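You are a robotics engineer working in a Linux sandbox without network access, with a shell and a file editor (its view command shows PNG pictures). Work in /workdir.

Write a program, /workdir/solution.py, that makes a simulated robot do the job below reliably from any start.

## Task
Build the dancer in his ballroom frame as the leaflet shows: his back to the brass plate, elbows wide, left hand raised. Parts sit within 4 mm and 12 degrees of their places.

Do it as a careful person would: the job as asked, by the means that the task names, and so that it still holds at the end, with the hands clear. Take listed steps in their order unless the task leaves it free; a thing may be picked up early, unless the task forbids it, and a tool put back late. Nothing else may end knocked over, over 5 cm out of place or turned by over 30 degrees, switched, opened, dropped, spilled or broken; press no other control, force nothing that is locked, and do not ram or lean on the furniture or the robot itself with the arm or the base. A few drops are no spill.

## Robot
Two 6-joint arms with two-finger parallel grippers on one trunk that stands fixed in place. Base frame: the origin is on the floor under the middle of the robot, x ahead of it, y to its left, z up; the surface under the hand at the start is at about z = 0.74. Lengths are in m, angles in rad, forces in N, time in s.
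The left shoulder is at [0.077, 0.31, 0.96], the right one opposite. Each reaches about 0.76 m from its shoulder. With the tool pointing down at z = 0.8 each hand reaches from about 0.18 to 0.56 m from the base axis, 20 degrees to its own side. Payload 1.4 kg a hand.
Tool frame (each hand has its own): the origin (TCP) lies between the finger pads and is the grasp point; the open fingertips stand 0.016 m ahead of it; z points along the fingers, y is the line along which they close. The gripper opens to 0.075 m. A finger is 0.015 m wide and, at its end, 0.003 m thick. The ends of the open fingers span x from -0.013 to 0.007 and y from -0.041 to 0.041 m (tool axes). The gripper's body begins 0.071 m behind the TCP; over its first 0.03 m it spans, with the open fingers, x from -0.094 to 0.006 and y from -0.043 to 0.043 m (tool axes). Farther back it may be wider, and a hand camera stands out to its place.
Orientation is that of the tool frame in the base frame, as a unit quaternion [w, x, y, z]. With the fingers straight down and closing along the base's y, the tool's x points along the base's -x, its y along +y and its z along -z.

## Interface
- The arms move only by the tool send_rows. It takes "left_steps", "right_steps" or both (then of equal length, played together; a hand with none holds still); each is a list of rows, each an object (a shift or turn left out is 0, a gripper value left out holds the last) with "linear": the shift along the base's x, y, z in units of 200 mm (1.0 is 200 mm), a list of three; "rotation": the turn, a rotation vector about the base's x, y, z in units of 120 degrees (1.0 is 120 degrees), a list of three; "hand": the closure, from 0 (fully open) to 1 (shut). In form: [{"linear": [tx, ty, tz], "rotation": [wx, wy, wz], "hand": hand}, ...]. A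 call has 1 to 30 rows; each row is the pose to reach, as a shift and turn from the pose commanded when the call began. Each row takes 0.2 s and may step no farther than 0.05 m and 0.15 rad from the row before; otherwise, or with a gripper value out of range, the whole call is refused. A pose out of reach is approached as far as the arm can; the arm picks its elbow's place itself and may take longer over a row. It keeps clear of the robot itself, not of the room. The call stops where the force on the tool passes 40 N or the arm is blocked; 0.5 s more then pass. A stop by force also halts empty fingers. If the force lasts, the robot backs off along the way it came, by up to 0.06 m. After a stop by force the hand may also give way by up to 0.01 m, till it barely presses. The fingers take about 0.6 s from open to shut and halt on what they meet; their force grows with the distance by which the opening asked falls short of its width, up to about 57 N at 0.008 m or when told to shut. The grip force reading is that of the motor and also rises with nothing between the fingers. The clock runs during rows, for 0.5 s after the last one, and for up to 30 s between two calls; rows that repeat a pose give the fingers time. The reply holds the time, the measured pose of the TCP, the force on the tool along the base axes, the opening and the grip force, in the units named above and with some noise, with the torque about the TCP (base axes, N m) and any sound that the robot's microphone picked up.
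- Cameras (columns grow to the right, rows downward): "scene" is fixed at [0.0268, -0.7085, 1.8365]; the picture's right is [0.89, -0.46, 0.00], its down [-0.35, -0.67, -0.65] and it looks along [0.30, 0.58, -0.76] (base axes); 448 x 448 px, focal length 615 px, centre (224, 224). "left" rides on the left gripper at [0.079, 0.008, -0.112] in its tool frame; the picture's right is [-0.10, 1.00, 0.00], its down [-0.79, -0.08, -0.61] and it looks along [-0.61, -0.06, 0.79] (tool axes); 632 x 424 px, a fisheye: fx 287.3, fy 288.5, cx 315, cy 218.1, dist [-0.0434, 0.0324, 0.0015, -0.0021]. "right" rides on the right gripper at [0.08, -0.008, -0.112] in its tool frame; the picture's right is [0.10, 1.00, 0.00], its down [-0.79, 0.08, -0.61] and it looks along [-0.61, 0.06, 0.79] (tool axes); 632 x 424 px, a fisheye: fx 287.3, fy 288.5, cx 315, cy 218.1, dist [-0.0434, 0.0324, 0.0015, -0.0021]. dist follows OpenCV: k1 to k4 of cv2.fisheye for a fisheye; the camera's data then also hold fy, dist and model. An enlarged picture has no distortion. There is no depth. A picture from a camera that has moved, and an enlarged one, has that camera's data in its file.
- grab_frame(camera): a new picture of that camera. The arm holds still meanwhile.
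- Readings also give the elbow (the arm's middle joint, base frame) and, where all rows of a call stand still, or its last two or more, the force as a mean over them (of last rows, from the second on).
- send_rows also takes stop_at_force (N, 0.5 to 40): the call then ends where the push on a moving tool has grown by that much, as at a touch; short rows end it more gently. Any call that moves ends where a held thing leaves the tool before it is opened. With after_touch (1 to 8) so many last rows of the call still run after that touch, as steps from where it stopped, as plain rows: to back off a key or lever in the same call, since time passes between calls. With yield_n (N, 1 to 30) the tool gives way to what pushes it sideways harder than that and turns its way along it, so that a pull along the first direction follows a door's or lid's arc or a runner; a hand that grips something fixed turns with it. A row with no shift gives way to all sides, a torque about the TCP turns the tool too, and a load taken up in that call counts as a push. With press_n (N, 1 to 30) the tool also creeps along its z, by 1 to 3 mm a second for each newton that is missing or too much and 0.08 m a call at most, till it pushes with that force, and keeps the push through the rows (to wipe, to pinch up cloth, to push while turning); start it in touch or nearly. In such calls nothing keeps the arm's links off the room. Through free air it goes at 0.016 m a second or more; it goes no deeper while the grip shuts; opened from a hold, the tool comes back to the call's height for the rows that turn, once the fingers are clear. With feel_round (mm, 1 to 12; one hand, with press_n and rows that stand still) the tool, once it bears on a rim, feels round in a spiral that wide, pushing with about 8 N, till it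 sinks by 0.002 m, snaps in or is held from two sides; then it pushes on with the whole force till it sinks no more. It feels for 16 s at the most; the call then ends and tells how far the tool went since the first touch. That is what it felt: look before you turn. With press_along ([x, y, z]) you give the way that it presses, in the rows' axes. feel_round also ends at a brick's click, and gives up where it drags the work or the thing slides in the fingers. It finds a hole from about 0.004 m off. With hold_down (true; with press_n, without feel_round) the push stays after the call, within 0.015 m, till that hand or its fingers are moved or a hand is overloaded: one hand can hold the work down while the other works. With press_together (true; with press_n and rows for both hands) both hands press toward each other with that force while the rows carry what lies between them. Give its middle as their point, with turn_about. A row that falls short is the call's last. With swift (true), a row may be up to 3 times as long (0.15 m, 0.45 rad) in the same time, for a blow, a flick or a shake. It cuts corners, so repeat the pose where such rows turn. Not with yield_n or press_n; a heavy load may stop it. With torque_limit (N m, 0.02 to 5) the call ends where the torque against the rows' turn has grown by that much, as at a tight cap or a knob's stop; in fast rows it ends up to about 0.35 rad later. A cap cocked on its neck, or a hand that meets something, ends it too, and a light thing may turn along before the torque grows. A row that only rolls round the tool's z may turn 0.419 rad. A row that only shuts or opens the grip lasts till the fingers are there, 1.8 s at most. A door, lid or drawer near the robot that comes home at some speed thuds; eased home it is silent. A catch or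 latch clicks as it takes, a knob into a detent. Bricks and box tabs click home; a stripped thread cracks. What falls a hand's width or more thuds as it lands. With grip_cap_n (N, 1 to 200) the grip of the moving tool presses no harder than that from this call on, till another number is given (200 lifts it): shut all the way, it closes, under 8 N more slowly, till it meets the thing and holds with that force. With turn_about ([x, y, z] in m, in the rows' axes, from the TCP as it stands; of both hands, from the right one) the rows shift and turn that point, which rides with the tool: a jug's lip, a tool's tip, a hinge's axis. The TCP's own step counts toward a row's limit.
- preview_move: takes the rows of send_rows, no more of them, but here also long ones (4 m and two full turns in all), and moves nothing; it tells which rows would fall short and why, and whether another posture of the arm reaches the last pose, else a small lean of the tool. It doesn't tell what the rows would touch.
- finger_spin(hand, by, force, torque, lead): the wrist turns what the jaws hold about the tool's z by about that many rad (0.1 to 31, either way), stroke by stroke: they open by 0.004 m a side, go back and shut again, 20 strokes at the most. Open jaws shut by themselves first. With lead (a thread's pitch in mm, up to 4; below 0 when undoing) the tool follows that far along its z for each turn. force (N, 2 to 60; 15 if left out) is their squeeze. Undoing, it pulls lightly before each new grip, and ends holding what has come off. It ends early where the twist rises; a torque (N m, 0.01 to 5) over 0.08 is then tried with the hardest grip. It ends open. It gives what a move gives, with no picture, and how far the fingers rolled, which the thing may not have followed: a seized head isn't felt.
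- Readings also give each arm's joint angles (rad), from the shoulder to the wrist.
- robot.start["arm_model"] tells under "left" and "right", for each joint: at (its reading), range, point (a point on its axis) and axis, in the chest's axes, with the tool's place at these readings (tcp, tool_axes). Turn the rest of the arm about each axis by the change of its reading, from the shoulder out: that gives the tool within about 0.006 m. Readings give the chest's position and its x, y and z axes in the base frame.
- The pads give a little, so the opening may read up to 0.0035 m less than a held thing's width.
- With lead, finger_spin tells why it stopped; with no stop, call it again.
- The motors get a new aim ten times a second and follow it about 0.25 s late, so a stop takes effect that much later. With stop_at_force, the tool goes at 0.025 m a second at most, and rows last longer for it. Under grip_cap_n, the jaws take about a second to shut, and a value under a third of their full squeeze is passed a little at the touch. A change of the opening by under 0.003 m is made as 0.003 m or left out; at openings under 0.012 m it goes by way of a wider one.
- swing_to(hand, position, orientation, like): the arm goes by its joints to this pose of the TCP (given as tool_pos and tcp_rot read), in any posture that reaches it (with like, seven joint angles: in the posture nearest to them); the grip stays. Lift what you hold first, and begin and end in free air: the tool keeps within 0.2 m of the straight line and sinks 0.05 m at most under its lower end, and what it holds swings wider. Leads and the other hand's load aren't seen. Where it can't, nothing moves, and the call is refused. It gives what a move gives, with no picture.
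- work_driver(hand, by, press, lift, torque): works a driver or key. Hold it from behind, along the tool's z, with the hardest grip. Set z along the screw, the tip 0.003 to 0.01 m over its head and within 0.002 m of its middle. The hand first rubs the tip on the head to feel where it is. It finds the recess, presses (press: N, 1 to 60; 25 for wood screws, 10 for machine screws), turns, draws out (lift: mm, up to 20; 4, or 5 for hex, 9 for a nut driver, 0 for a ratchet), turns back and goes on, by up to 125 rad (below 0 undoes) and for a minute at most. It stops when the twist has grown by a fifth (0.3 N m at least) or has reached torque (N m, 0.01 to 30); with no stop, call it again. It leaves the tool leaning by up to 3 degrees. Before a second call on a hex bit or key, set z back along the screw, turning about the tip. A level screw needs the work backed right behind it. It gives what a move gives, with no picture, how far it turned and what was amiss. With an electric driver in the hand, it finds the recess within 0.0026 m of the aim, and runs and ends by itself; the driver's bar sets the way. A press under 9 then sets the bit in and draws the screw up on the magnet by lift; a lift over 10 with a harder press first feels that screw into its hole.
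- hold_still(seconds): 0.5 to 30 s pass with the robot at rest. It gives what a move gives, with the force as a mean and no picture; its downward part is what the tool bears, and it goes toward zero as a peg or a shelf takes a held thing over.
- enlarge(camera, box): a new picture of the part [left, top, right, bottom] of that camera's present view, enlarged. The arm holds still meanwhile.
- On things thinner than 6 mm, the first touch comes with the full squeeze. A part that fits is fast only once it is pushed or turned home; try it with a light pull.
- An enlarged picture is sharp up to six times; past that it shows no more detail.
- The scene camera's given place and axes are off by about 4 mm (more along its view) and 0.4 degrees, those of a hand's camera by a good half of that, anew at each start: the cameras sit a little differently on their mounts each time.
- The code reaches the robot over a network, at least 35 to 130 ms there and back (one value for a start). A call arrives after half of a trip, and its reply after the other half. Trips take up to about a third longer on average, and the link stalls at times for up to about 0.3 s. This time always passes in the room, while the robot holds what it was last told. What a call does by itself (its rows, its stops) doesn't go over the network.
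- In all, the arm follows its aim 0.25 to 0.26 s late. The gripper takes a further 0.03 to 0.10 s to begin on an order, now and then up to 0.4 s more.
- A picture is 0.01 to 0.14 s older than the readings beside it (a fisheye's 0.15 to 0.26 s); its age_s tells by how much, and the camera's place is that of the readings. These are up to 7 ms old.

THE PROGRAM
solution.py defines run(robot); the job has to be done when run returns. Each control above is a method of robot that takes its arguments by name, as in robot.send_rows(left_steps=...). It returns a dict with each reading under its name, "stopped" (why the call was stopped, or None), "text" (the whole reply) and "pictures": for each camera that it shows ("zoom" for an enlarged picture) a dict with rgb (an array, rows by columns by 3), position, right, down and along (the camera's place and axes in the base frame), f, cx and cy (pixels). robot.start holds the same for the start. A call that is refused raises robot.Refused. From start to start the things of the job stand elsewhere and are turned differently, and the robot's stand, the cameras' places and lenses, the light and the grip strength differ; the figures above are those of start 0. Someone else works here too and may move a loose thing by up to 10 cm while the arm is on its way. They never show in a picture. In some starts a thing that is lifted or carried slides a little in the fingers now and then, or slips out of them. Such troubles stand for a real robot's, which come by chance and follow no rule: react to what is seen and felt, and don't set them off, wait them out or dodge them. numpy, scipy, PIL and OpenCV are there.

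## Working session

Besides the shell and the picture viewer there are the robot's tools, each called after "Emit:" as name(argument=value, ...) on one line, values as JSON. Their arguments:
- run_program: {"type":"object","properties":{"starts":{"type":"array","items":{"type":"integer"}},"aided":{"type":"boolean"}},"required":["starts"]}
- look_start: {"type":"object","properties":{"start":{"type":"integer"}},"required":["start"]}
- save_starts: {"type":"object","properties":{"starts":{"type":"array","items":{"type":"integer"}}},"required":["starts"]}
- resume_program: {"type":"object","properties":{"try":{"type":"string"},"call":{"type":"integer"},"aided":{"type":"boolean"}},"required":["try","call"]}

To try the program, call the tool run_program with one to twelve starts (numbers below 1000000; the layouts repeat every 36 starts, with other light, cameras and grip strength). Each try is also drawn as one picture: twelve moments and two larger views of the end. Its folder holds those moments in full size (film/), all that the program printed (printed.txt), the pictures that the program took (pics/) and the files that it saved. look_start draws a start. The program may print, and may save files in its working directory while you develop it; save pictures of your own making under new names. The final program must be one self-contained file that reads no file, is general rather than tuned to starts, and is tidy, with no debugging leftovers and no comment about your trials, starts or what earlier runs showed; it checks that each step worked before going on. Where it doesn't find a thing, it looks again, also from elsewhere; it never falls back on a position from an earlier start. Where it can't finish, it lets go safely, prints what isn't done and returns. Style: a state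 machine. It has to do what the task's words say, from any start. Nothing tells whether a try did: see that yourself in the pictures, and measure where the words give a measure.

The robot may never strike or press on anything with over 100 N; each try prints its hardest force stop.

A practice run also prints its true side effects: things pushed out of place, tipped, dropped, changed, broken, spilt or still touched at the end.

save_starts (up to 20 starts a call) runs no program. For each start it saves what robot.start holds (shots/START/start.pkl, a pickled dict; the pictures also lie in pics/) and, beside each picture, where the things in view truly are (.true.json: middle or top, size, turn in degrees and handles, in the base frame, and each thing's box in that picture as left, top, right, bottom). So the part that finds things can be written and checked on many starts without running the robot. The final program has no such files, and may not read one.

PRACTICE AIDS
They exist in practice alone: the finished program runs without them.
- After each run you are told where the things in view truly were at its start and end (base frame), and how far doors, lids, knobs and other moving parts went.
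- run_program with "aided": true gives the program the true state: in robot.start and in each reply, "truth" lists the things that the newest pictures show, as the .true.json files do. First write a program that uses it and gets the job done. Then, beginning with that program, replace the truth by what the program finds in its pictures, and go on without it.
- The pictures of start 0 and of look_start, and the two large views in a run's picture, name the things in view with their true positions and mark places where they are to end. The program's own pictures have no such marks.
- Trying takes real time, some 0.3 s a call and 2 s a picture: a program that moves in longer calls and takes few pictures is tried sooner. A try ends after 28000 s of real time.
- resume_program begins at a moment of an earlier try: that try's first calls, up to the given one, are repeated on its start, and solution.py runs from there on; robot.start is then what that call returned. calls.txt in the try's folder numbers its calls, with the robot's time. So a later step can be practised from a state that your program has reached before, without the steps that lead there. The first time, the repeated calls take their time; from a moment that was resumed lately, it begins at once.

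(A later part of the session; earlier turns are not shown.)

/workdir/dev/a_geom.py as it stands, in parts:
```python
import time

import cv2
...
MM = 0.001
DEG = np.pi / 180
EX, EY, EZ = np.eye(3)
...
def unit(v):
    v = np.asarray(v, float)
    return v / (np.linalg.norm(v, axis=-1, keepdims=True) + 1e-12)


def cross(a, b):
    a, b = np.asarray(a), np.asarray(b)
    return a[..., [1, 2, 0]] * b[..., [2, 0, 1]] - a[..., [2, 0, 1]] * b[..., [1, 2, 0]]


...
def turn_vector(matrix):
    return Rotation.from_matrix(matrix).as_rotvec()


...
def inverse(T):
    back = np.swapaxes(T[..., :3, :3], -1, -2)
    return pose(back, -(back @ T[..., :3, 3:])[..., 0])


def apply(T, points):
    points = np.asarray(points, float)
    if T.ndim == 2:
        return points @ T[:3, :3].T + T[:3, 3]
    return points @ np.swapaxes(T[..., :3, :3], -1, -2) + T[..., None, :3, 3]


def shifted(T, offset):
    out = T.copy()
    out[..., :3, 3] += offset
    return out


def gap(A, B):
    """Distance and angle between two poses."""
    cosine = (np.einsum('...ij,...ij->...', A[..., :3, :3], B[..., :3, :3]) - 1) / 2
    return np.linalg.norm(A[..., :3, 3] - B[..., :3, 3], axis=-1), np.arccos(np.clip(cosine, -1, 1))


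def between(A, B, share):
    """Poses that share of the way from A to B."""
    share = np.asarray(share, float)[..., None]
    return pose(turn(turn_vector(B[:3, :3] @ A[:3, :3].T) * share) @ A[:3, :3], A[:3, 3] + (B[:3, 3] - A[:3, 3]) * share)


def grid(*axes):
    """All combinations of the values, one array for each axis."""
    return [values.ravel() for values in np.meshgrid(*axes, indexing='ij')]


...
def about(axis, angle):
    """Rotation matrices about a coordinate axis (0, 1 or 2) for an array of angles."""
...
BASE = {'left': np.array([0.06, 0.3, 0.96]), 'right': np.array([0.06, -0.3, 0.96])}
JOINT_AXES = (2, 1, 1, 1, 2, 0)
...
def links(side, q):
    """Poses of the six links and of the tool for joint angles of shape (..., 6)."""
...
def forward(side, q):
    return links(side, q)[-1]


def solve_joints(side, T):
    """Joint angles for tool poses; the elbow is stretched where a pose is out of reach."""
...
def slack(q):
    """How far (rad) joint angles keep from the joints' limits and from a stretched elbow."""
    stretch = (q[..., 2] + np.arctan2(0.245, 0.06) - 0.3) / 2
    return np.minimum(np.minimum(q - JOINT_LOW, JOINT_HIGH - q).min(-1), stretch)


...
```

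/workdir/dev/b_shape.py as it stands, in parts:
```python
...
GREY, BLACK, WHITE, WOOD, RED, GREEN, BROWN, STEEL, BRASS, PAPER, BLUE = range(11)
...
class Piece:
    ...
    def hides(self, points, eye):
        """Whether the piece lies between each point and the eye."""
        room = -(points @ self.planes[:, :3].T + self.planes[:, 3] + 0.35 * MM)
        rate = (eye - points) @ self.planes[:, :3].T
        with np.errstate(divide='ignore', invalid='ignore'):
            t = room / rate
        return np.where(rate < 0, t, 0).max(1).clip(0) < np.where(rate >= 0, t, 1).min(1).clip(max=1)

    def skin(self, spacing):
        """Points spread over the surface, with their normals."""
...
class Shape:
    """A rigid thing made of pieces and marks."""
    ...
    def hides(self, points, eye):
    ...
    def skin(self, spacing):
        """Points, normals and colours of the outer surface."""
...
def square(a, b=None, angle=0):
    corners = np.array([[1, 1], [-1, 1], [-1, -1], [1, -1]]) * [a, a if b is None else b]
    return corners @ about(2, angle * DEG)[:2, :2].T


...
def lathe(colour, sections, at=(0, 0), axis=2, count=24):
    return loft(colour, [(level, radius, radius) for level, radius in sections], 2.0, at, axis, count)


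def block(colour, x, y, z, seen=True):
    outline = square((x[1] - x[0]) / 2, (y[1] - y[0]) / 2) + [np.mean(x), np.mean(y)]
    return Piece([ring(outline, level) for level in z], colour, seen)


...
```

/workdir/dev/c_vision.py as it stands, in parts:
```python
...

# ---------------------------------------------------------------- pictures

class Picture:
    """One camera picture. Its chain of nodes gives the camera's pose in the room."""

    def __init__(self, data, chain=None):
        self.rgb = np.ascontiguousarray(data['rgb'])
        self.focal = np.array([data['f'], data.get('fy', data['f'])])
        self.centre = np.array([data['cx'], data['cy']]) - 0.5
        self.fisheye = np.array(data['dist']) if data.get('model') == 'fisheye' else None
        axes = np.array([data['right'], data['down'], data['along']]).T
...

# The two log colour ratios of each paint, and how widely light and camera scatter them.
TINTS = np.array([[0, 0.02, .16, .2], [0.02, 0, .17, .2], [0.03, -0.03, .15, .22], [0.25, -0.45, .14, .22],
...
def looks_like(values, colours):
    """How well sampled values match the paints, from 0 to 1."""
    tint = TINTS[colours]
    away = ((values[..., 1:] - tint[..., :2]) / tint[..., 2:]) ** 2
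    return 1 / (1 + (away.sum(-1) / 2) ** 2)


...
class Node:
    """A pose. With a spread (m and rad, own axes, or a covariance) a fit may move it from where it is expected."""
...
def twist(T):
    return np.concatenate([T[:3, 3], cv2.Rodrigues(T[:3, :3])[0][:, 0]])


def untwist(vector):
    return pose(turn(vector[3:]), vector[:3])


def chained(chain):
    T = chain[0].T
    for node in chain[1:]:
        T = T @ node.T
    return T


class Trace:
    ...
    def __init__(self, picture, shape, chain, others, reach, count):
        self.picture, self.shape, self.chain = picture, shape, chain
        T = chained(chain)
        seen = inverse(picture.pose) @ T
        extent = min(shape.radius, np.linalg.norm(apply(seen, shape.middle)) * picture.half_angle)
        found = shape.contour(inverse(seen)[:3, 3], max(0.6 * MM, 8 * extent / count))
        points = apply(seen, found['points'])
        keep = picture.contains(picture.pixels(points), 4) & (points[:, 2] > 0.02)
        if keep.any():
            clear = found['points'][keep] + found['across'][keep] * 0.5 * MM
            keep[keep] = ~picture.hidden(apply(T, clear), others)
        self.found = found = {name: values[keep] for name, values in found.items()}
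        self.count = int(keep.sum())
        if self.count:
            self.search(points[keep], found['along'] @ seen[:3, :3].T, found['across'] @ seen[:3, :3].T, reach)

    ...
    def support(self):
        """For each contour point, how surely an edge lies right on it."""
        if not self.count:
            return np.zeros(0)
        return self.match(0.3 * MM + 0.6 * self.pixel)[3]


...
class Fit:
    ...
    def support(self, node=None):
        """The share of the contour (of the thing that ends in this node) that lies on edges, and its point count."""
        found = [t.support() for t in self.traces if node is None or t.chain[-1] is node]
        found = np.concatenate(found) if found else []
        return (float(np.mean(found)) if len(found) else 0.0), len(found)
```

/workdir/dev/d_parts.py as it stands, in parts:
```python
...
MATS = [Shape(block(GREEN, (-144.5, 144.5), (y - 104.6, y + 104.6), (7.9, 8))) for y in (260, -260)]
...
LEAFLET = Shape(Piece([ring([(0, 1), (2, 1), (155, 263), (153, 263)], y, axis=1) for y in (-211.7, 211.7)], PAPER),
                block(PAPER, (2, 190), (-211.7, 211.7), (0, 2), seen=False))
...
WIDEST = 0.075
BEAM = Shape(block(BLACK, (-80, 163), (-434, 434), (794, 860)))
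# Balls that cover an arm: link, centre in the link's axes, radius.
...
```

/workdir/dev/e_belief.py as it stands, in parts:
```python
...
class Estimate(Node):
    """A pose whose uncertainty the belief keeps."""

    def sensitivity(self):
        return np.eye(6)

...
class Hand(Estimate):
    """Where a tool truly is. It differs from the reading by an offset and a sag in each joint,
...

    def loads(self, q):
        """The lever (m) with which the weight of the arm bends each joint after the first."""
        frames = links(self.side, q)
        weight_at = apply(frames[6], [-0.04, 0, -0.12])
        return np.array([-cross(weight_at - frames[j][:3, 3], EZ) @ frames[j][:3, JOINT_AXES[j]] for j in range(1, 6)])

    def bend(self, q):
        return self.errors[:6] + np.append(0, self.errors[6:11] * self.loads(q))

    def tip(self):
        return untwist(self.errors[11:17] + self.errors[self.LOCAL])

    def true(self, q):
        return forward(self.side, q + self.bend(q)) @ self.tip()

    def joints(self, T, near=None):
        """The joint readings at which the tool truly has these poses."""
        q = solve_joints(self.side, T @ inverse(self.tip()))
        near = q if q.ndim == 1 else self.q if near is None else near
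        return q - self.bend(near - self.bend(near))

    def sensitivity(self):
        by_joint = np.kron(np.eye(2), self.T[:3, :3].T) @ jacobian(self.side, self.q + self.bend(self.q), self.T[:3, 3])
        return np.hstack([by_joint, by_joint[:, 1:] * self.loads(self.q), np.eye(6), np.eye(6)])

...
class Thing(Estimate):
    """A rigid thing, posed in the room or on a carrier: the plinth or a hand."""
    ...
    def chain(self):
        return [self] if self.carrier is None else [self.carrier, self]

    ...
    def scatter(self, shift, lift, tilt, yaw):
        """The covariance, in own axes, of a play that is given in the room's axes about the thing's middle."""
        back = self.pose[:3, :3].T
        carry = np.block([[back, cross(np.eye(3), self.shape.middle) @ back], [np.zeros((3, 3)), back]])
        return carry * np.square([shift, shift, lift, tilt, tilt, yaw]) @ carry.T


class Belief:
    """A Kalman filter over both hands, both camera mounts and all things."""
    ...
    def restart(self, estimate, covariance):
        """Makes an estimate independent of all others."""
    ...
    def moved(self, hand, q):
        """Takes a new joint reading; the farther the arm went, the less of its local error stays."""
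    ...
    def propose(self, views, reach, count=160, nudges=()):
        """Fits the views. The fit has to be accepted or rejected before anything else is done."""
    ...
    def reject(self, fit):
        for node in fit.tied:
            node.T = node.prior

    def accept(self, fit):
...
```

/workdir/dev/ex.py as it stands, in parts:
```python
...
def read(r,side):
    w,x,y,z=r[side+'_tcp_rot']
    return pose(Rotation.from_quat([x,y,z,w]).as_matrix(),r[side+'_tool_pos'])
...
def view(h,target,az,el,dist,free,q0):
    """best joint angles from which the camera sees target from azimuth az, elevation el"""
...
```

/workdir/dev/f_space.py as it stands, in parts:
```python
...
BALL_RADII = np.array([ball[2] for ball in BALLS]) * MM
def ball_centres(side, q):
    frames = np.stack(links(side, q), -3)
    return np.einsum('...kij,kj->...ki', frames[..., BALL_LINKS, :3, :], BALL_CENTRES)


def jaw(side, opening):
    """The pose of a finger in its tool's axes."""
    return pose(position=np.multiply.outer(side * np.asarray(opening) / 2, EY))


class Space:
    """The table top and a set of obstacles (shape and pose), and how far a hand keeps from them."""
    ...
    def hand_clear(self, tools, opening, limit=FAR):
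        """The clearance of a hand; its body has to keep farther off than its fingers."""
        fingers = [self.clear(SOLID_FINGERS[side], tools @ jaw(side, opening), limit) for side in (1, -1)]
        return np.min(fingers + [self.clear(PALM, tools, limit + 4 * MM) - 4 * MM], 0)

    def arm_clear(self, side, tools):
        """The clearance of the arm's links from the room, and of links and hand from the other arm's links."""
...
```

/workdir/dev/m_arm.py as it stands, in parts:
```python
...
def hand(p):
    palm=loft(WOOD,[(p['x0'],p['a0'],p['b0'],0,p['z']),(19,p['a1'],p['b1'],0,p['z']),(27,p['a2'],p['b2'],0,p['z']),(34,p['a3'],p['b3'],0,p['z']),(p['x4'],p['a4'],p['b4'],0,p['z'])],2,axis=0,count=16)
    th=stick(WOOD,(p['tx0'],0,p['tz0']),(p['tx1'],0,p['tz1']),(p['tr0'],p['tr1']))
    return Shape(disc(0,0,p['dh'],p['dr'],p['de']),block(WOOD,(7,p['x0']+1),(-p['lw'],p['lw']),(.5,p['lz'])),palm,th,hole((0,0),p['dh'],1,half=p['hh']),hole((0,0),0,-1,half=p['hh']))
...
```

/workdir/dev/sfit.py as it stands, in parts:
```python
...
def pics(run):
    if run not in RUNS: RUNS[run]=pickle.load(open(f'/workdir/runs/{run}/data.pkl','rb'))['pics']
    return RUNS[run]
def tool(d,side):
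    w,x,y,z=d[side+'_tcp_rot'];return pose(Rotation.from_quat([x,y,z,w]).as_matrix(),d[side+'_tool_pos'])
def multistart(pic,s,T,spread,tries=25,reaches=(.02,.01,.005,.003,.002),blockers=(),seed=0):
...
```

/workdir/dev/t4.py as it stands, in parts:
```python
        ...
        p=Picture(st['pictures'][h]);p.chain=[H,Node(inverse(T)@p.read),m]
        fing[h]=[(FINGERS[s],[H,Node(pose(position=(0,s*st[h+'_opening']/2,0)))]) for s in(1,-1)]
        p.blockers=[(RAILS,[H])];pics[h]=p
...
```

```bash
cd /workdir/dev; python3 - <<'E'
s=open('/workdir/dev/c_vision.py').read()
a=s.index('class Picture:');b=s.index('# The two log colour ratios')
s=s[:a]+'''def hidden(points, eye, things):
    """Which points the things (shape and pose) cover from the eye."""
    rays = unit(points - eye)
    covered = np.zeros(len(points), bool)
    for shape, T in things:
        to_middle = apply(T, shape.middle) - eye
        test = ~covered & (to_middle @ to_middle - (rays @ to_middle).clip(0) ** 2 < shape.radius ** 2)
        if test.any():
            back = inverse(T)
            covered[test] = shape.hides(apply(back, points[test]), apply(back, eye))
    return covered


class Picture:
    """One camera picture. Its chain of nodes gives the camera's pose in the room."""

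    def __init__(self, data, chain=None):
        self.rgb = np.ascontiguousarray(data['rgb'])
        self.size = np.array(self.rgb.shape[1::-1])
        self.focal = np.array([data['f'], data.get('fy', data['f'])])
        self.centre = np.array([data['cx'], data['cy']]) - 0.5
        self.fisheye = np.array(data['dist']) if data.get('model') == 'fisheye' else None
        axes = np.array([data['right'], data['down'], data['along']]).T
        self.read = pose(Rotation.from_matrix(axes).as_matrix(), data['position'])
        self.chain = chain or [Node(self.read)]
        self.blockers = []
        self.axis = self.rays(self.size / 2)
        self.cone = np.arccos(self.rays(self.size * np.array([[0, 0], [0, 1], [1, 0], [1, 1]])) @ self.axis).max()

    @property
    def pose(self):
        return chained(self.chain)

    def freeze(self):
        """Keeps the camera and the hands where they are now, whatever the robot does next."""
        self.chain = [Node(self.pose)]
        self.blockers = [(shape, [Node(chained(chain))]) for shape, chain in self.blockers]
        return self

    def stretch(self, angle):
        k, sq = self.fisheye, angle ** 2
        return 1 + sq * (k[0] + sq * (k[1] + sq * (k[2] + sq * k[3])))

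    def pixels(self, points):
        """Pixels of points given in the camera's axes."""
        flat, depth = points[..., :2], points[..., 2:]
        if self.fisheye is None:
            return flat / np.maximum(depth, 1e-4) * self.focal + self.centre
        radius = np.linalg.norm(flat, axis=-1, keepdims=True) + 1e-9
        angle = np.minimum(np.arctan2(radius, depth), 1.5)
        return flat / radius * angle * self.stretch(angle) * self.focal + self.centre

    def rays(self, pixels):
        """Directions of pixels in the camera's axes."""
        flat = (pixels - self.centre) / self.focal
        radius = np.linalg.norm(flat, axis=-1, keepdims=True) + 1e-9
        angle = np.arctan(radius) if self.fisheye is None else radius / self.stretch(radius / self.stretch(radius))
        return np.concatenate([flat / radius * np.sin(angle), np.cos(angle)], -1)

    def project(self, points):
        return self.pixels(apply(inverse(self.pose), points))

    def contains(self, pixels, border=2):
        inside = ((pixels > border) & (pixels < self.size - 1 - border)).all(-1)
        if self.fisheye is not None:
            inside &= np.linalg.norm(pixels - self.centre, axis=-1) < 300
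        return inside

    def may_show(self, shape, T):
        middle = apply(inverse(self.pose) @ T, shape.middle)
        distance = np.linalg.norm(middle)
        return distance < shape.radius or np.arccos(middle @ self.axis / distance) < self.cone + np.arcsin(shape.radius / distance)

    def scale(self, points):
        """Pixels per metre at points given in the camera's axes."""
        return self.focal[0] / (points[..., 2].clip(0.02) if self.fisheye is None else np.linalg.norm(points, axis=-1))

    @functools.lru_cache(maxsize=6)
    def levels(self):
        """Log brightness and two log colour ratios, in full size and halved up to four times."""
        logs = np.log(cv2.GaussianBlur(self.rgb.astype(np.float32), (0, 0), 0.7) + 10)
        levels = [cv2.transform(logs, np.array([[1 / 3, 1 / 3, 1 / 3], [1, -1, 0], [0, -1, 1]], np.float32))]
        for _ in range(4):
            levels.append(cv2.pyrDown(levels[-1]))
        return levels

    def sample(self, pixels, level=0):
        places = (pixels.reshape(pixels.shape[0], -1, 2) / 2 ** level).astype(np.float32)
        values = cv2.remap(self.levels()[level], places, None, cv2.INTER_LINEAR, borderMode=cv2.BORDER_REPLICATE)
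        return values.reshape(pixels.shape[:-1] + (3,))

    def hidden(self, points, things=()):
        """Which points are covered by the hands or by the things."""
        return hidden(points, self.pose[:3, 3], list(things) + [(shape, chained(chain)) for shape, chain in self.blockers])


'''+s[b:]
s=s.replace("extent = min(shape.radius, np.linalg.norm(apply(seen, shape.middle)) * picture.half_angle)","extent = min(shape.radius, np.linalg.norm(apply(seen, shape.middle)) * picture.cone * 0.8)")
open('/workdir/dev/c_vision.py','w').write(s)
s=open('/workdir/dev/a_geom.py').read()
s=s.replace("import time\n","import functools\nimport time\n")
open('/workdir/dev/a_geom.py','w').write(s)
E
cat > g_arm.py <<'E'
from f_space import *


# ---------------------------------------------------------------- one arm

class Setback(Exception):
    """A step didn't work. The job then looks again and plans anew."""


def tool_reading(reply, side):
    w, x, y, z = reply[side + '_tcp_rot']
    return pose(Rotation.from_quat([x, y, z, w]).as_matrix(), reply[side + '_tool_pos'])


class Arm:
    """Moves one arm, and keeps its readings, its camera and what it holds."""
    STICKING = np.array([3, 8, 7, 5, 5, 4]) * 1e-3    # how far a joint's command must lead before the joint moves
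    NOTICE = np.array([0.5, 0.7, 0.7, 1.0, 1.2, 2.5]) * 1e-3    # smaller errors of a joint are left alone

    def __init__(self, robot, side, belief):
        self.robot, self.side, self.belief = robot, side, belief
        self.hand, self.mount = Hand(side), Estimate(np.eye(4))
        belief.restart(self.hand, np.diag(Hand.SPREAD ** 2))
        belief.restart(self.mount, np.diag(np.repeat([2 * MM, 0.003], 3) ** 2))
        self.jaws = {s: Node(np.eye(4)) for s in (1, -1)}
        self.held = None
        self.note(robot.start)
        self.aim = self.read
        self.lens = Picture(robot.start['pictures'][side])
        self.camera = inverse(self.read) @ self.lens.read

    @property
    def tool(self):
        return self.hand.T

    @property
    def fingers(self):
        return [(FINGERS[s], [self.hand, node]) for s, node in self.jaws.items()]

    @property
    def lead(self):
        """How far the commanded joints are ahead of the read ones."""
        return solve_joints(self.side, self.aim) - self.hand.q

    def note(self, reply):
        self.read, self.opening = tool_reading(reply, self.side), reply[self.side + '_opening']
        self.force = np.array(reply[self.side + '_ft_force'])
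        self.belief.moved(self.hand, solve_joints(self.side, self.read))
        for s, node in self.jaws.items():
            node.T = jaw(s, self.opening)

    def send(self, aims, opening=None, **options):
        """Plays commanded poses, one a row."""
        for part in np.array_split(aims, (len(aims) + 29) // 30):
            turns = turn_vector(part[:, :3, :3] @ self.aim[:3, :3].T) / (120 * DEG)
            shifts = (part[:, :3, 3] - self.aim[:3, 3]) / 0.2
            grip = {} if opening is None else {'hand': float(np.clip(1 - opening / WIDEST, 0, 1))}
            rows = [dict(linear=shift.tolist(), rotation=rotation.tolist(), **grip) for shift, rotation in zip(shifts, turns)]
            try:
                reply = self.robot.send_rows(**{self.side + '_steps': rows}, **options)
            except self.robot.Refused as refusal:
                raise Setback(f'the {self.side} arm refused a move: {refusal}')
            self.note(reply)
            self.aim = part[-1]
            if reply['stopped'] or gap(self.aim, self.read)[0] > 0.03:
                self.aim = self.read
                raise Setback(f'the {self.side} arm stopped short: {reply["stopped"]}')

    def rows_to(self, start, end, pace):
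        """Poses along a straight line of the joints, which begins and ends gently."""
        fine = forward(self.side, np.linspace(start, end, 30))
        shifts, turns = gap(fine[1:], fine[:-1])
        rows = np.append(0, np.cumsum(np.maximum(shifts / 0.045, turns / 0.14) / pace + 1e-9))
        count = int(rows[-1]) + (3 if rows[-1] > 0.8 else 1)
        k = np.arange(count) + 0.5
        steps = np.minimum(np.minimum(k, count - k) / 2, 1)
        share = np.interp(np.cumsum(steps) / steps.sum() * rows[-1], rows, np.linspace(0, 1, 30))
        return forward(self.side, start + share[:, None] * (end - start))

    def follow(self, route, pace=1.0, opening=None):
        """Goes through joint readings."""
        route = [solve_joints(self.side, self.aim)] + list(route)
        self.send(np.concatenate([self.rows_to(a, b, pace) for a, b in zip(route, route[1:])]), opening)

    def step(self, goal, most=3.0):
        """One short move to a true pose; each joint's command leads by what its friction takes.
        most: the largest lead, in multiples of that, and so the hardest push."""
        q = self.hand.joints(goal)
        way, lead = np.sign(q - self.hand.q), self.lead
        wanted = way * np.clip(way * lead, self.STICKING, most * self.STICKING)
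        aim = forward(self.side, q + np.where(np.abs(q - self.hand.q) > self.NOTICE, wanted, lead + self.hand.q - q))
        shift, angle = gap(self.aim, aim)
        count = int(max(shift / 0.008, angle / 0.05)) + 1
        self.send(between(self.aim, aim, np.arange(1, count + 1) / count))

    def miss(self, goal, point=(0, 0, 0)):
        """How far a point of the tool is from where it would be in the goal, with a share for the tilt."""
        return np.linalg.norm(apply(goal, point) - apply(self.tool, point)) + 0.02 * gap(goal, self.tool)[1]

    def glide(self, goal, stride=0.012, within=1.0 * MM, tries=4, point=(0, 0, 0)):
        """Goes straight to a true pose, correcting on the way; tells whether it got there."""
        start = self.tool
        shift, angle = gap(start, goal)
        count = int(max(shift, angle * 0.1) / stride) + 1
        for stop in between(start, goal, np.arange(1, count) / count) if count > 1 else ():
            self.step(stop)
        for _ in range(tries):
            if self.miss(goal, point) < within:
                break
            self.step(goal)
        return self.miss(goal, point) < within + 2 * MM

    def grip(self, opening, **options):
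        self.send(self.aim[None], opening, **options)

    def picture(self, data):
        picture = Picture(data)
        picture.chain = [self.hand, Node(inverse(self.read) @ picture.read), self.mount]
        picture.blockers = self.fingers + [(RAILS, [self.hand])]
        return picture

    def frame(self):
        time.sleep(0.3)
        reply = self.robot.grab_frame(camera=self.side)
        self.note(reply)
        return self.picture(reply['pictures'][self.side])

    def zoom(self, point, width):
        """An enlarged picture that spans the width around a point of the room."""
        seen = apply(inverse(self.tool @ self.camera @ self.mount.T), point)
        half = np.clip(width / 2 * self.lens.scale(seen), 40, 200)
        middle = np.clip(self.lens.pixels(seen), half, self.lens.size - half)
        time.sleep(0.3)
        reply = self.robot.enlarge(camera=self.side, box=[int(v) for v in (*(middle - half), *(middle + half))])
        self.note(reply)
        return self.picture(reply['pictures']['zoom'])
E
cat > h_room.py <<'E'
from g_arm import *


# ---------------------------------------------------------------- the room: looking and getting about

def sphere(count):
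    k = np.arange(count) + 0.5
    z, around = 1 - 2 * k / count, k * np.pi * (3 - 5 ** 0.5)
    return np.stack([np.sqrt(1 - z * z) * np.cos(around), np.sqrt(1 - z * z) * np.sin(around), z], 1)


BALL_SHAPES = [Shape(lathe(BLACK, [(-r, r * 0.4), (-r * 0.5, r * 0.9), (r * 0.5, r * 0.9), (r, r * 0.4)], count=8))
               for r in BALL_RADII / MM]
REST = {'left': np.array([0.45, -0.45, 0.2, 1.2, 0, 0]), 'right': np.array([-0.45, -0.45, 0.2, 1.2, 0, 0])}


class Room:
    """Both arms and everything that they know of."""

    def __init__(self, robot):
        self.robot, self.belief, self.random = robot, Belief(), np.random.default_rng(0)
        self.arms = [Arm(robot, side, self.belief) for side in ('left', 'right')]
        self.table = Estimate(pose(position=(0.4, 0.13, TABLE_HEIGHT)))
        self.belief.restart(self.table, np.diag(np.square([0.1, 0.1, 1e-4, 2e-4, 2e-4, 0.02])))
        self.mats = [Thing('mat', shape, np.eye(4), self.table) for shape in MATS]
        self.stands = [Thing('stands', shape, np.eye(4), self.table) for shape in STANDS]
        self.basket = Thing('basket', BASKET, np.eye(4), self.table)
        self.beam = Thing('beam', BEAM, np.eye(4))
        self.leaflet = self.plinth = None
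        self.parts, self.unknown = [], []

    def other(self, arm):
        return self.arms[arm is self.arms[0]]

    @property
    def things(self):
        found = [thing for thing in (self.leaflet, self.plinth) if thing]
        return self.mats + self.stands + [self.basket, self.beam] + found + self.parts

    def add(self, kind, shape, T, play, carrier=None):
        thing = Thing(kind, shape, T, carrier)
        self.belief.restart(thing, thing.scatter(*play))
        return thing

    # ------------------------------------------------------------ looking

    def other_arm(self, arm):
        """The shapes and chains that cover the other arm."""
        other = self.other(arm)
        centres = ball_centres(other.side, solve_joints(other.side, other.tool))
        return other.fingers + [(PALM, [other.hand])] + [(s, [Node(pose(position=c))]) for s, c in zip(BALL_SHAPES, centres)]

    def snap(self, arm, point=None, width=None):
        picture = arm.frame() if point is None else arm.zoom(point, width)
        picture.blockers += [(shape, chain) for shape, chain in self.other_arm(arm) if picture.may_show(shape, chained(chain))]
        return picture

    def views(self, pictures, things):
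        """For each picture, those of the things that it may show, and what else may hide them."""
        views = []
        for picture in pictures:
            near = [thing for thing in dict.fromkeys(self.things + things) if picture.may_show(thing.shape, thing.pose)]
            views.append((picture, [(t.shape, t.chain) for t in near if t in things],
                          [(t.shape, t.chain) for t in near if t not in things and t.kind != 'mat']))
        return views

    def observe(self, pictures, things, reach, count=160):
        """Fits things to pictures and learns from those whose contours are there. Gives each one's support,
        or None where too little of it is in view."""
        verdict = dict.fromkeys(things)
        while things:
            fit = self.belief.propose(self.views(pictures, things), reach, count)
            for thing in things:
                share, points = fit.support(thing)
                verdict[thing] = share if points >= 12 else None
            absent = [thing for thing in things if verdict[thing] is not None and verdict[thing] < 0.33]
            if not absent:
                self.belief.accept(fit)
                break
            self.belief.reject(fit)
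            things = [thing for thing in things if thing not in absent]
        return verdict

    def calibrate(self, arm, reach=6 * MM):
        """Takes a whole picture, and learns from the fixed things in it where the hand truly is."""
        picture = self.snap(arm)
        self.observe([picture], self.mats + self.stands + [self.plinth] * bool(self.plinth), reach)
        return picture

    def fit_fingers(self, arm, picture):
        """Learns from the fingers in a picture how the camera sits on its mount."""
        blockers, picture.blockers = picture.blockers, picture.blockers[2:]
        fit = self.belief.propose([(picture, arm.fingers, [])], 3 * MM)
        self.belief.accept(fit) if fit.support()[0] > 0.4 else self.belief.reject(fit)
        picture.blockers = blockers

    # ------------------------------------------------------------ getting about

    def space(self, arm=None, without=(), extra=()):
        """What an arm has to keep clear of; without an arm, the room alone."""
        hands = [a.hand for a in self.arms if arm is None or a is arm]
        obstacles = [(t.shape, t.pose) for t in self.things + self.unknown if t not in without and t.carrier not in hands]
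        if arm is None:
            return Space(obstacles + list(extra), self.table.T)
        other = self.other(arm)
        obstacles += [(shape, chained(chain)) for shape, chain in other.fingers] + [(PALM, other.tool)]
        return Space(obstacles + list(extra), self.table.T, ball_centres(other.side, solve_joints(other.side, other.tool)))

    def clearance(self, arm, space, tools):
        """How far the arm, as it is now and with what it holds, would keep from everything."""
        out = np.minimum(space.hand_clear(tools, arm.opening), space.arm_clear(arm.side, tools))
        return out if arm.held is None else np.minimum(out, space.clear(arm.held.shape, tools @ arm.held.T))

    def route(self, arm, goal, space):
        """Stops (true joint angles) on a free way to a tool pose, or None."""
        ends = np.stack([arm.tool, goal])
        lifts = np.array([0.03, 0.06, 0.1, 0.16])[:, None]
        near = [shifted(np.repeat(T[None], 4, 0), lifts * way) for T in ends
                for way in (EZ, -T[:3, 2], unit(BASE[arm.side] + 0.3 * EZ - T[:3, 3]))]
        q = solve_joints(arm.side, np.concatenate([ends] + near))
        mixed = q[0] + self.random.random((40, 1)) * (q[1] - q[0])
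        mixed[:, 1:4] += self.random.random((40, 1)) * (REST[arm.side][1:4] - mixed[:, 1:4])
        q = np.concatenate([q, mixed + self.random.normal(size=(40, 6)) * 0.15, [REST[arm.side]]])
        tools = forward(arm.side, q) @ arm.hand.tip() @ inverse(arm.hand.tip())
        clear = self.clearance(arm, space, tools)
        keep = (slack(q - arm.hand.errors[:6]) > 0.02) & (clear > np.minimum(clear[:2].min() + 4 * MM, 18 * MM))
        keep[:2] = True
        q, tools = q[keep], tools[keep]
        shifts, turns = gap(tools[:, None], tools)
        costs = np.maximum(np.maximum(shifts / 0.045, turns / 0.14), np.abs(q[:, None] - q).max(-1) / 0.14) + 3
        checked = set()
        for _ in range(200):
            _, before = dijkstra(costs, indices=0, return_predecessors=True)
            if before[1] < 0:
                return None
            path = [1]
            while path[0]:
                path.insert(0, before[path[0]])
            for a, b in zip(path, path[1:]):
                if (a, b) not in checked:
                    on_way = forward(arm.side, np.linspace(q[a], q[b], int(costs[a, b] * 4)))
                    shift, angle = gap(on_way[:, None], ends)
                    needed = np.minimum((clear[:2] - 2 * MM + 0.25 * (shift + 0.05 * angle)).min(1), 16 * MM)
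                    if (self.clearance(arm, space, on_way) < needed).any():
                        costs[a, b] = costs[b, a] = 0
                        break
                    checked.add((a, b))
            else:
                return tools[path[1:]]
        return None

    def travel(self, arm, goal):
        """Takes an arm to a tool pose; the other arm makes way where it has to."""
        stops = self.route(arm, goal, self.space(arm))
        if stops is None and self.route(arm, goal, self.space()) is not None:
            self.park(self.other(arm))
            stops = self.route(arm, goal, self.space(arm))
        if stops is None:
            raise Setback(f'no free way for the {arm.side} arm')
        arm.follow([arm.hand.joints(T) for T in stops], 1.0 if arm.held is None else 0.8)

    def park(self, arm):
        goal = forward(arm.side, REST[arm.side])
        if gap(arm.tool, goal)[0] > 0.02:
            stops = self.route(arm, goal, self.space(arm))
            if stops is None:
                raise Setback(f'no free way back for the {arm.side} arm')
            arm.follow([arm.hand.joints(T) for T in stops])

    def viewpoints(self, arm, points, distance, dislike, space, extra=(), most=4):
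        """Tool poses, best first, from which the arm's camera sees the points.
        dislike: the cost of each direction from the points to the camera."""
        count, target = 6000, points.mean(0)
        ways = sphere(count * 2)[:int(count * 1.15)][self.random.permutation(int(count * 1.15))[:count]]
        far, roll = self.random.uniform(0.9, 1.9, count), self.random.uniform(0, 2 * np.pi, count)
        up, aside = self.random.uniform(12, 30, count) * DEG, self.random.uniform(-20, 20, count) * DEG
        axes = frame(-ways, [0.3, 0.9, 0.1]) @ about(2, roll) @ about(1, aside) @ about(0, -up)
        tools = pose(axes, target + ways * (distance * far)[:, None]) @ inverse(arm.camera)
        q = arm.hand.joints(tools)
        cost = dislike(ways) + 1.5 * np.abs(far - 1) + 0.3 * np.abs(q - arm.hand.q).max(1) + np.abs(up - 18 * DEG) + 0.5 * np.abs(aside)
        cost[(slack(q) < 0.06) | (tools[:, 2, 3] < TABLE_HEIGHT + 0.035)] = np.inf
        order = np.argsort(cost)[:min(400, np.isfinite(cost).sum())]
        covers = [(t.shape, t.pose) for t in self.things if t.kind != 'mat' and t.carrier is not arm.hand] + list(extra)
        found = []
        for batch in np.array_split(order, 8):
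            for k in batch[self.clearance(arm, space, tools[batch]) > 17 * MM] if len(batch) else ():
                eye = (tools[k] @ arm.camera)[:3, 3]
                own = [(shape, tools[k] @ chain[1].T) for shape, chain in arm.fingers]
                found.append((cost[k] + 4 * hidden(points, eye, covers + own).mean(), k))
                if len(found) >= 25:
                    break
            if len(found) >= 25:
                break
        return [(cost, tools[k]) for cost, k in sorted(found)[:most]]

    def visit(self, arm, points, distance, dislike, hide=()):
        """Takes an arm's camera to where it sees the points; tells whether there was such a place."""
        space = self.space(arm)
        covers = [(shape, chained(chain)) for shape, chain in self.other_arm(arm)]
        for _, tool in self.viewpoints(arm, points, distance, dislike, space, covers):
            stops = self.route(arm, tool, space)
            if stops is not None:
                arm.follow([arm.hand.joints(T) for T in stops])
                return True
        return False
E
python3 - <<'E'
import sys;sys.path.insert(0,'/workdir/dev')
from h_room import *
np.set_printoptions(precision=3,suppress=True)
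for s in REST: print(forward(s,REST[s]), ball_centres(s,REST[s]))
E
```

```text
[[-0.732 -0.435  0.524  0.269]
 [-0.354  0.9    0.253  0.401]
 [-0.582  0.    -0.813  1.095]
 [ 0.     0.     0.     1.   ]] [[ 0.06   0.3    0.9  ]
 [ 0.078  0.309  0.96 ]
 [ 0.053  0.296  1.019]
 [ 0.027  0.284  1.077]
 [ 0.002  0.272  1.136]
 [-0.025  0.259  1.198]
 [-0.019  0.262  1.251]
 [ 0.031  0.286  1.276]
 [ 0.079  0.309  1.289]
 [ 0.127  0.332  1.303]
 [ 0.175  0.356  1.316]
 [ 0.261  0.397  1.294]
 [ 0.223  0.379  1.311]]
[[-0.732  0.435  0.524  0.269]
 [ 0.354  0.9   -0.253 -0.401]
 [-0.582  0.    -0.813  1.095]
 [ 0.     0.     0.     1.   ]] [[ 0.06  -0.3    0.9  ]
 [ 0.078 -0.309  0.96 ]
 [ 0.053 -0.296  1.019]
 [ 0.027 -0.284  1.077]
 [ 0.002 -0.272  1.136]
 [-0.025 -0.259  1.198]
 [-0.019 -0.262  1.251]
 [ 0.031 -0.286  1.276]
 [ 0.079 -0.309  1.289]
 [ 0.127 -0.332  1.303]
 [ 0.175 -0.356  1.316]
 [ 0.261 -0.397  1.294]
 [ 0.223 -0.379  1.311]]
```

```bash
cd /workdir/dev; python3 - <<'E'
s=open('e_belief.py').read()
a=s.index('    def loads(self, q):');b=s.index('    def sensitivity(self):\n        by_joint')
s=s[:a]+'''    def loads(self, q):
        """The lever (m) with which the weight of the arm bends each joint."""
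        frames = links(self.side, q)
        weight_at = (frames[6] @ [-0.04, 0, -0.12, 1])[..., :3]
        return np.stack([np.sum(cross(EZ, weight_at - frames[j][..., :3, 3]) * frames[j][..., :3, JOINT_AXES[j]], -1)
                         for j in range(6)], -1)

    def bend(self, q):
        return self.errors[:6] + np.append(0, self.errors[6:11]) * self.loads(q)

    def tip(self):
        return untwist(self.errors[11:17] + self.errors[self.LOCAL])

    def true(self, q):
        return forward(self.side, q + self.bend(q)) @ self.tip()

    def joints(self, T, rough=False):
        """The joint readings at which the tool truly has these poses."""
        q = solve_joints(self.side, T @ inverse(self.tip()))
        if rough:
            return q - self.bend(self.q)
        return q - self.bend(q - self.bend(q - self.bend(q)))

'''+s[b:]
s=s.replace("by_joint[:, 1:] * self.loads(self.q)","(by_joint * self.loads(self.q))[:, 1:]")
open('e_belief.py','w').write(s)
s=open('d_parts.py').read()
s=s.replace("BEAM = Shape(block(BLACK, (-80, 163), (-434, 434), (794, 860)))","BEAM = Shape(block(BLACK, (-80, 163), (-434, 434), (794, 860)), block(BLACK, (-75, -10), (-30, 30), (860, 1400)))")
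open('d_parts.py','w').write(s)
s=open('h_room.py').read()
a=s.index('    def route(self');b=s.index('    def viewpoints')
s=s[:a]+'''    def route(self, arm, goal, space):
        """Stops (joint readings) on a free way to a tool pose, or None."""
        ends, rest = np.stack([arm.tool, goal]), REST[arm.side]
        lifts = np.array([0.03, 0.06, 0.1, 0.16])[:, None]
        near = [shifted(np.repeat(T[None], 4, 0), lifts * way) for T in ends
                for way in (EZ, -T[:3, 2], unit(BASE[arm.side] + 0.3 * EZ - T[:3, 3]))]
        q = arm.hand.joints(np.concatenate([ends] + near))
        mixed = q[0] + self.random.random((40, 1)) * (q[1] - q[0])
        mixed[:, 1:4] += self.random.random((40, 1)) * (rest[1:4] - mixed[:, 1:4])
        q = np.concatenate([q, mixed + self.random.normal(size=(40, 6)) * 0.15, [rest]])
        tools = arm.hand.true(q)
        clear = self.clearance(arm, space, tools)
        keep = (slack(q) > 0.03) & (clear > min(clear[:2].min() + 4 * MM, 18 * MM))
        keep[:2] = True
        q, tools = q[keep], tools[keep]
        shifts, turns = gap(tools[:, None], tools)
        costs = np.maximum(np.maximum(shifts / 0.045, turns / 0.14), np.abs(q[:, None] - q).max(-1) / 0.14) + 3
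        checked = set()
        for _ in range(200):
            before = dijkstra(costs, indices=0, return_predecessors=True)[1]
            if before[1] < 0:
                return None
            path = [1]
            while path[0]:
                path.insert(0, before[path[0]])
            for a, b in zip(path, path[1:]):
                if (a, b) not in checked:
                    on_way = arm.hand.true(np.linspace(q[a], q[b], int(costs[a, b] * 4)))
                    shift, angle = gap(on_way[:, None], ends)
                    needed = np.minimum((clear[:2] - 2 * MM + 0.25 * (shift + 0.05 * angle)).min(1), 16 * MM)
                    if (self.clearance(arm, space, on_way) < needed).any():
                        costs[a, b] = costs[b, a] = 0
                        break
                    checked.add((a, b))
            else:
                return q[path[1:]]
        return None

    def travel(self, arm, goal, make_way=True):
        """Takes an arm to a tool pose; the other arm makes way where it has to."""
        stops = self.route(arm, goal, self.space(arm))
        if stops is None and make_way:
            self.park(self.other(arm))
            stops = self.route(arm, goal, self.space(arm))
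        if stops is None:
            raise Setback(f'no free way for the {arm.side} arm')
        arm.follow(stops, 1.0 if arm.held is None else 0.8)

    def park(self, arm):
        if np.abs(arm.hand.q - REST[arm.side]).max() > 0.1:
            self.travel(arm, arm.hand.true(REST[arm.side]), make_way=False)

'''+s[b:]
s=s.replace("arm.follow([arm.hand.joints(T) for T in stops])","arm.follow(stops)").replace("q = arm.hand.joints(tools)\n        cost","q = arm.hand.joints(tools, rough=True)\n        cost")
s=s.replace("[0.45, -0.45","[0.7, -0.45").replace("[-0.45, -0.45","[-0.7, -0.45")
s=s.replace("def viewpoints(self, arm, points, distance, dislike, space, extra=(), most=4):","def viewpoints(self, arm, points, distance, dislike, space):")
s=s.replace("""t.carrier is not arm.hand] + list(extra)
""","""t.carrier is not arm.hand]
        covers += [(shape, chained(chain)) for shape, chain in self.other_arm(arm)]
""").replace("sorted(found)[:most]","sorted(found)[:4]")
s=s.replace("""        covers = [(shape, chained(chain)) for shape, chain in self.other_arm(arm)]
        for _, tool in self.viewpoints(arm, points, distance, dislike, space, covers):""","""        for _, tool in self.viewpoints(arm, points, distance, dislike, space):""").replace(", dislike, hide=()):",", dislike):")
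open('h_room.py','w').write(s)
E
cat > dbg.py <<'E'
"""dev harness: call counting, checkpoints"""
import pickle,io,time,os,sys,resource
import numpy as np
import d_parts,h_room
from b_shape import Shape
def registry():
    R={}
    for mod in list(sys.modules.values()):
        if getattr(mod,'__file__',None) and '/workdir/dev/' in mod.__file__ and os.path.basename(mod.__file__)[1]=='_':
            for k,v in vars(mod).items():
                if isinstance(v,Shape): R[k]=v
                elif isinstance(v,(list,dict)) and k.isupper():
                    for kk,vv in (v.items() if isinstance(v,dict) else enumerate(v)):
                        if isinstance(vv,Shape): R[f'{k}/{kk}']=vv
    return R
class Spy:
    def __init__(s,robot,first=0):
        s.robot=robot;s.start=robot.start;s.Refused=robot.Refused;s.n=first;s.last=robot.start;s.t0=time.time();s.log=[]
    def __getattr__(s,name):
        f=getattr(s.robot,name)
        def call(**k):
            r=f(**k);s.n+=1;s.last=r
            if r.get('stopped') or 'short' in r.get('text',''): print('   !!',s.n,name,r.get('stopped'),[l for l in r['text'].split('\n') if 'short' in l])
            return r
        return call
    def stamp(s): return f"[{s.n} t={s.last.get('clock',0):.0f} real={time.time()-s.t0:.0f} cpu={time.process_time():.0f} mem={resource.getrusage(0).ru_maxrss//1024}]"
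def dump(obj,path):
    ids={id(v):k for k,v in registry().items()}
    class P(pickle.Pickler):
        def persistent_id(s,o):
            if isinstance(o,Spy): return 'ROBOT'
            if isinstance(o,Shape): return ids.get(id(o))
    with open(path,'wb') as f: P(f).dump(obj)
def load(path,robot=None):
    R=registry()
    class U(pickle.Unpickler):
        def persistent_load(s,k): return robot if k=='ROBOT' else R[k]
    return U(open(path,'rb')).load()
E
cat > ../solution.py <<'E'
import os
os.environ['OMP_NUM_THREADS']=os.environ['OPENBLAS_NUM_THREADS']='1'
import sys;sys.path.insert(0,'/workdir/dev')
from h_room import *
import dbg
np.set_printoptions(precision=2,suppress=True,linewidth=170)
def run(robot):
    robot=dbg.Spy(robot);R=Room(robot);pics=[]
    for arm in R.arms:
        p=arm.picture(robot.start['pictures'][arm.side]);R.fit_fingers(arm,p);pics.append(p)
    x,y=grid(np.arange(.28,.54,.008),np.arange(.02,.24,.008));T=pose(position=np.stack([x,y,0*x+.74],1));score=0
    for p,m in zip(pics,MATS):
        P=apply(T,m.skin(.02)[0][::2]);uv=p.project(P);ok=p.contains(uv);ok[ok]=~p.hidden(P[ok])
        score=score+(np.where(ok,looks_like(p.sample(uv,1),GREEN)-.4,0)).sum(1)
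    R.table.T=T[score.argmax()]
    print(R.observe(pics,R.mats,.035).values(),R.observe(pics,R.mats,.005).values(),R.table.T[:3,3]*1000)
    R.unknown=[Thing('x',Shape(block(GREY,(-220,300),(-520,520),(100,110))),np.eye(4),R.table),Thing('x',Shape(block(GREY,(-130,90),(-100,100),(110,170))),np.eye(4),R.table),
               Thing('x',LEAFLET,pose(position=(.17,-.26,0)),R.table)]
    store=[(p.freeze(),'start',None) for p in pics];log=[]
    for arm,s in zip(R.arms,(1,-1)):
        R.park(R.other(arm))
        x,y=grid([-.12,.03,.18],[.08*s,.24*s,.4*s]);tiles=apply(R.table.T,np.stack([x,y,0*x+.02],1));seen=[[] for t in tiles]
        rim=np.array([[0,0,0],[.08,.08,0],[.08,-.08,0],[-.08,.08,0],[-.08,-.08,0],[.08,0,0],[-.08,0,0],[0,.08,0],[0,-.08,0]])
        for it in range(12):
            k=int(np.argmin([len(v) for v in seen]))
            if len(seen[k])>=3: break
            dis=lambda w:3*(.85-w[:,2]).clip(0)+sum(4*(.5-np.arccos((w@v).clip(-1,1))).clip(0) for v in seen[k])
            ok=R.visit(arm,tiles[k]+rim,.34,dis)
            if not ok: print('novisit',k);seen[k].append(EZ);continue
            before=arm.tool.copy();p=R.calibrate(arm,.015 if it<3 else .008);R.fit_fingers(arm,p)
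            eye=p.pose[:3,3];got=[]
            for j,t in enumerate(tiles):
                w=unit(eye-t);uv=p.project(t+rim);vis=p.contains(uv)&~p.hidden(t+rim)
                if j==k or (len(seen[j])<3 and vis.sum()>=8 and w[2]>.64 and np.linalg.norm(eye-t)<.5 and all(w@v<np.cos(.3) for v in seen[j]) and unit(t-eye)@p.pose[:3,2]>.72):
                    z=R.snap(arm,t,.24);seen[j].append(w);store.append((z.freeze(),arm.side,j));got.append(j)
            print(robot.stamp(),arm.side,k,got,'eye',eye,'corr',twist(inverse(before)@arm.tool)*1000,'local',arm.hand.errors[17:]*1000)
            store.append((p.freeze(),arm.side,None))
        print(arm.hand.errors*1000,twist(arm.mount.T)*1000,R.table.T[:3,3]*1000)
    dbg.dump((R,store),'survey.pkl')
E
```

```text
(no output)
```

Emit:
run_program(starts=[1])

```text
start 1: the program crashed; ended at 7 s after 3 calls; force stops 0; side effects: none; picture: runs/010_start1/film.png
truly, at the start (base frame, m): figure plinth middle [0.325, 0.101, 0.822], turned -121.0 degrees; toy shoe middle [0.221, 0.32, 0.755], turned -90.0 degrees; toy shoe middle [0.208, -0.049, 0.755], turned -91.0 degrees; pelvis block middle [0.422, 0.29, 0.785], turned 79.0 degrees; chest block middle [0.528, -0.086, 0.764], turned -107.0 degrees; waist ring middle [0.214, 0.399, 0.753], turned 127.0 degrees; waist ring middle [0.205, -0.118, 0.753], turned -91.0 degrees; left scapula middle [0.296, 0.364, 0.754], turned -44.0 degrees; right scapula middle [0.343, -0.064, 0.775], turned -91.0 degrees; upper arm middle [0.328, 0.264, 0.749], turned 176.0 degrees; upper arm middle [0.274, -0.072, 0.757], turned -91.0 degrees; raised forearm middle [0.32, 0.532, 0.769], turned 171.0 degrees; level forearm middle [0.241, -0.269, 0.749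], turned 104.0 degrees; raised hand middle [0.422, 0.363, 0.766], turned -17.0 degrees; level hand middle [0.369, -0.231, 0.758], turned 74.0 degrees; neck ring middle [0.287, 0.488, 0.753], turned -32.0 degrees
truly, at the end (base frame, m): figure plinth middle [0.325, 0.101, 0.822], turned -121.0 degrees; toy shoe middle [0.221, 0.32, 0.755], turned -90.0 degrees; toy shoe middle [0.208, -0.049, 0.755], turned -91.0 degrees; pelvis block middle [0.422, 0.29, 0.785], turned 79.0 degrees; chest block middle [0.528, -0.086, 0.764], turned -107.0 degrees; waist ring middle [0.214, 0.399, 0.753], turned 127.0 degrees; waist ring middle [0.205, -0.118, 0.753], turned -91.0 degrees; left scapula middle [0.296, 0.364, 0.754], turned -44.0 degrees; right scapula middle [0.343, -0.064, 0.775], turned -91.0 degrees; upper arm middle [0.328, 0.264, 0.749], turned 176.0 degrees; upper arm middle [0.274, -0.072, 0.757], turned -91.0 degrees; raised forearm middle [0.32, 0.532, 0.769], turned 171.0 degrees; level forearm middle [0.241, -0.269, 0.749], turned 104.0 degrees; raised hand middle [0.422, 0.363, 0.766], turned -17.0 degrees; level hand middle [0.369, -0.231, 0.758], turned 74.0 degrees; neck ring middle [0.287, 0.488, 0.753], turned -32.0 degrees
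dict_values([0.6989217042575253, 0.7876295541201458]) dict_values([0.7024946771307378, 0.7862677421652428]) [314.12 130.3  740.  ]
Traceback (most recent call last):
  File "solution.py", line 30, in run
    before=arm.tool.copy();p=R.calibrate(arm,.015 if it<3 else .008);R.fit_fingers(arm,p)
                             ~~~~~~~~~~~^^^^^^^^^^^^^^^^^^^^^^^^^^^^
  File "/workdir/dev/h_room.py", line 86, in calibrate
    picture = self.snap(arm)
  File "/workdir/dev/h_room.py", line 54, in snap
    picture = arm.frame() if point is None else arm.zoom(point, width)
              ~~~~~~~~~^^
  File "/workdir/dev/g_arm.py", line 125, in frame
    self.note(reply)
    ~~~~~~~~~^^^^^^^
  File "/workdir/dev/g_arm.py", line 46, in note
    self.read, self.opening = tool_reading(reply, self.side), reply[self.side + '_opening']
                              ~~~~~~~~~~~~^^^^^^^^^^^^^^^^^^
  File "/workdir/dev/g_arm.py", line 11, in tool_reading
    w, x, y, z = reply[side + '_tcp_rot']
                 ~~~~~^^^^^^^^^^^^^^^^^^^
KeyError: 'left_tcp_rot'
```

```bash
cd /workdir/dev; python3 - <<'E'
s=open('g_arm.py').read()
s=s.replace("""        reply = self.robot.grab_frame(camera=self.side)
        self.note(reply)
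        return self.picture(reply['pictures'][self.side])""","""        return self.picture(self.robot.grab_frame(camera=self.side)['pictures'][self.side])""")
s=s.replace("""(*(middle - half), *(middle + half))])
        self.note(reply)
""","""(*(middle - half), *(middle + half))])
""")
open('g_arm.py','w').write(s)
s=open('../solution.py').read()
s=s.replace("'local',arm.hand.errors[17:]*1000)","'local',arm.hand.errors[17:]*1000,'stale',twist(p.chain[1].T@inverse(arm.camera))[:3]*1000)")
open('../solution.py','w').write(s)
E
```

```text
(no output)
```

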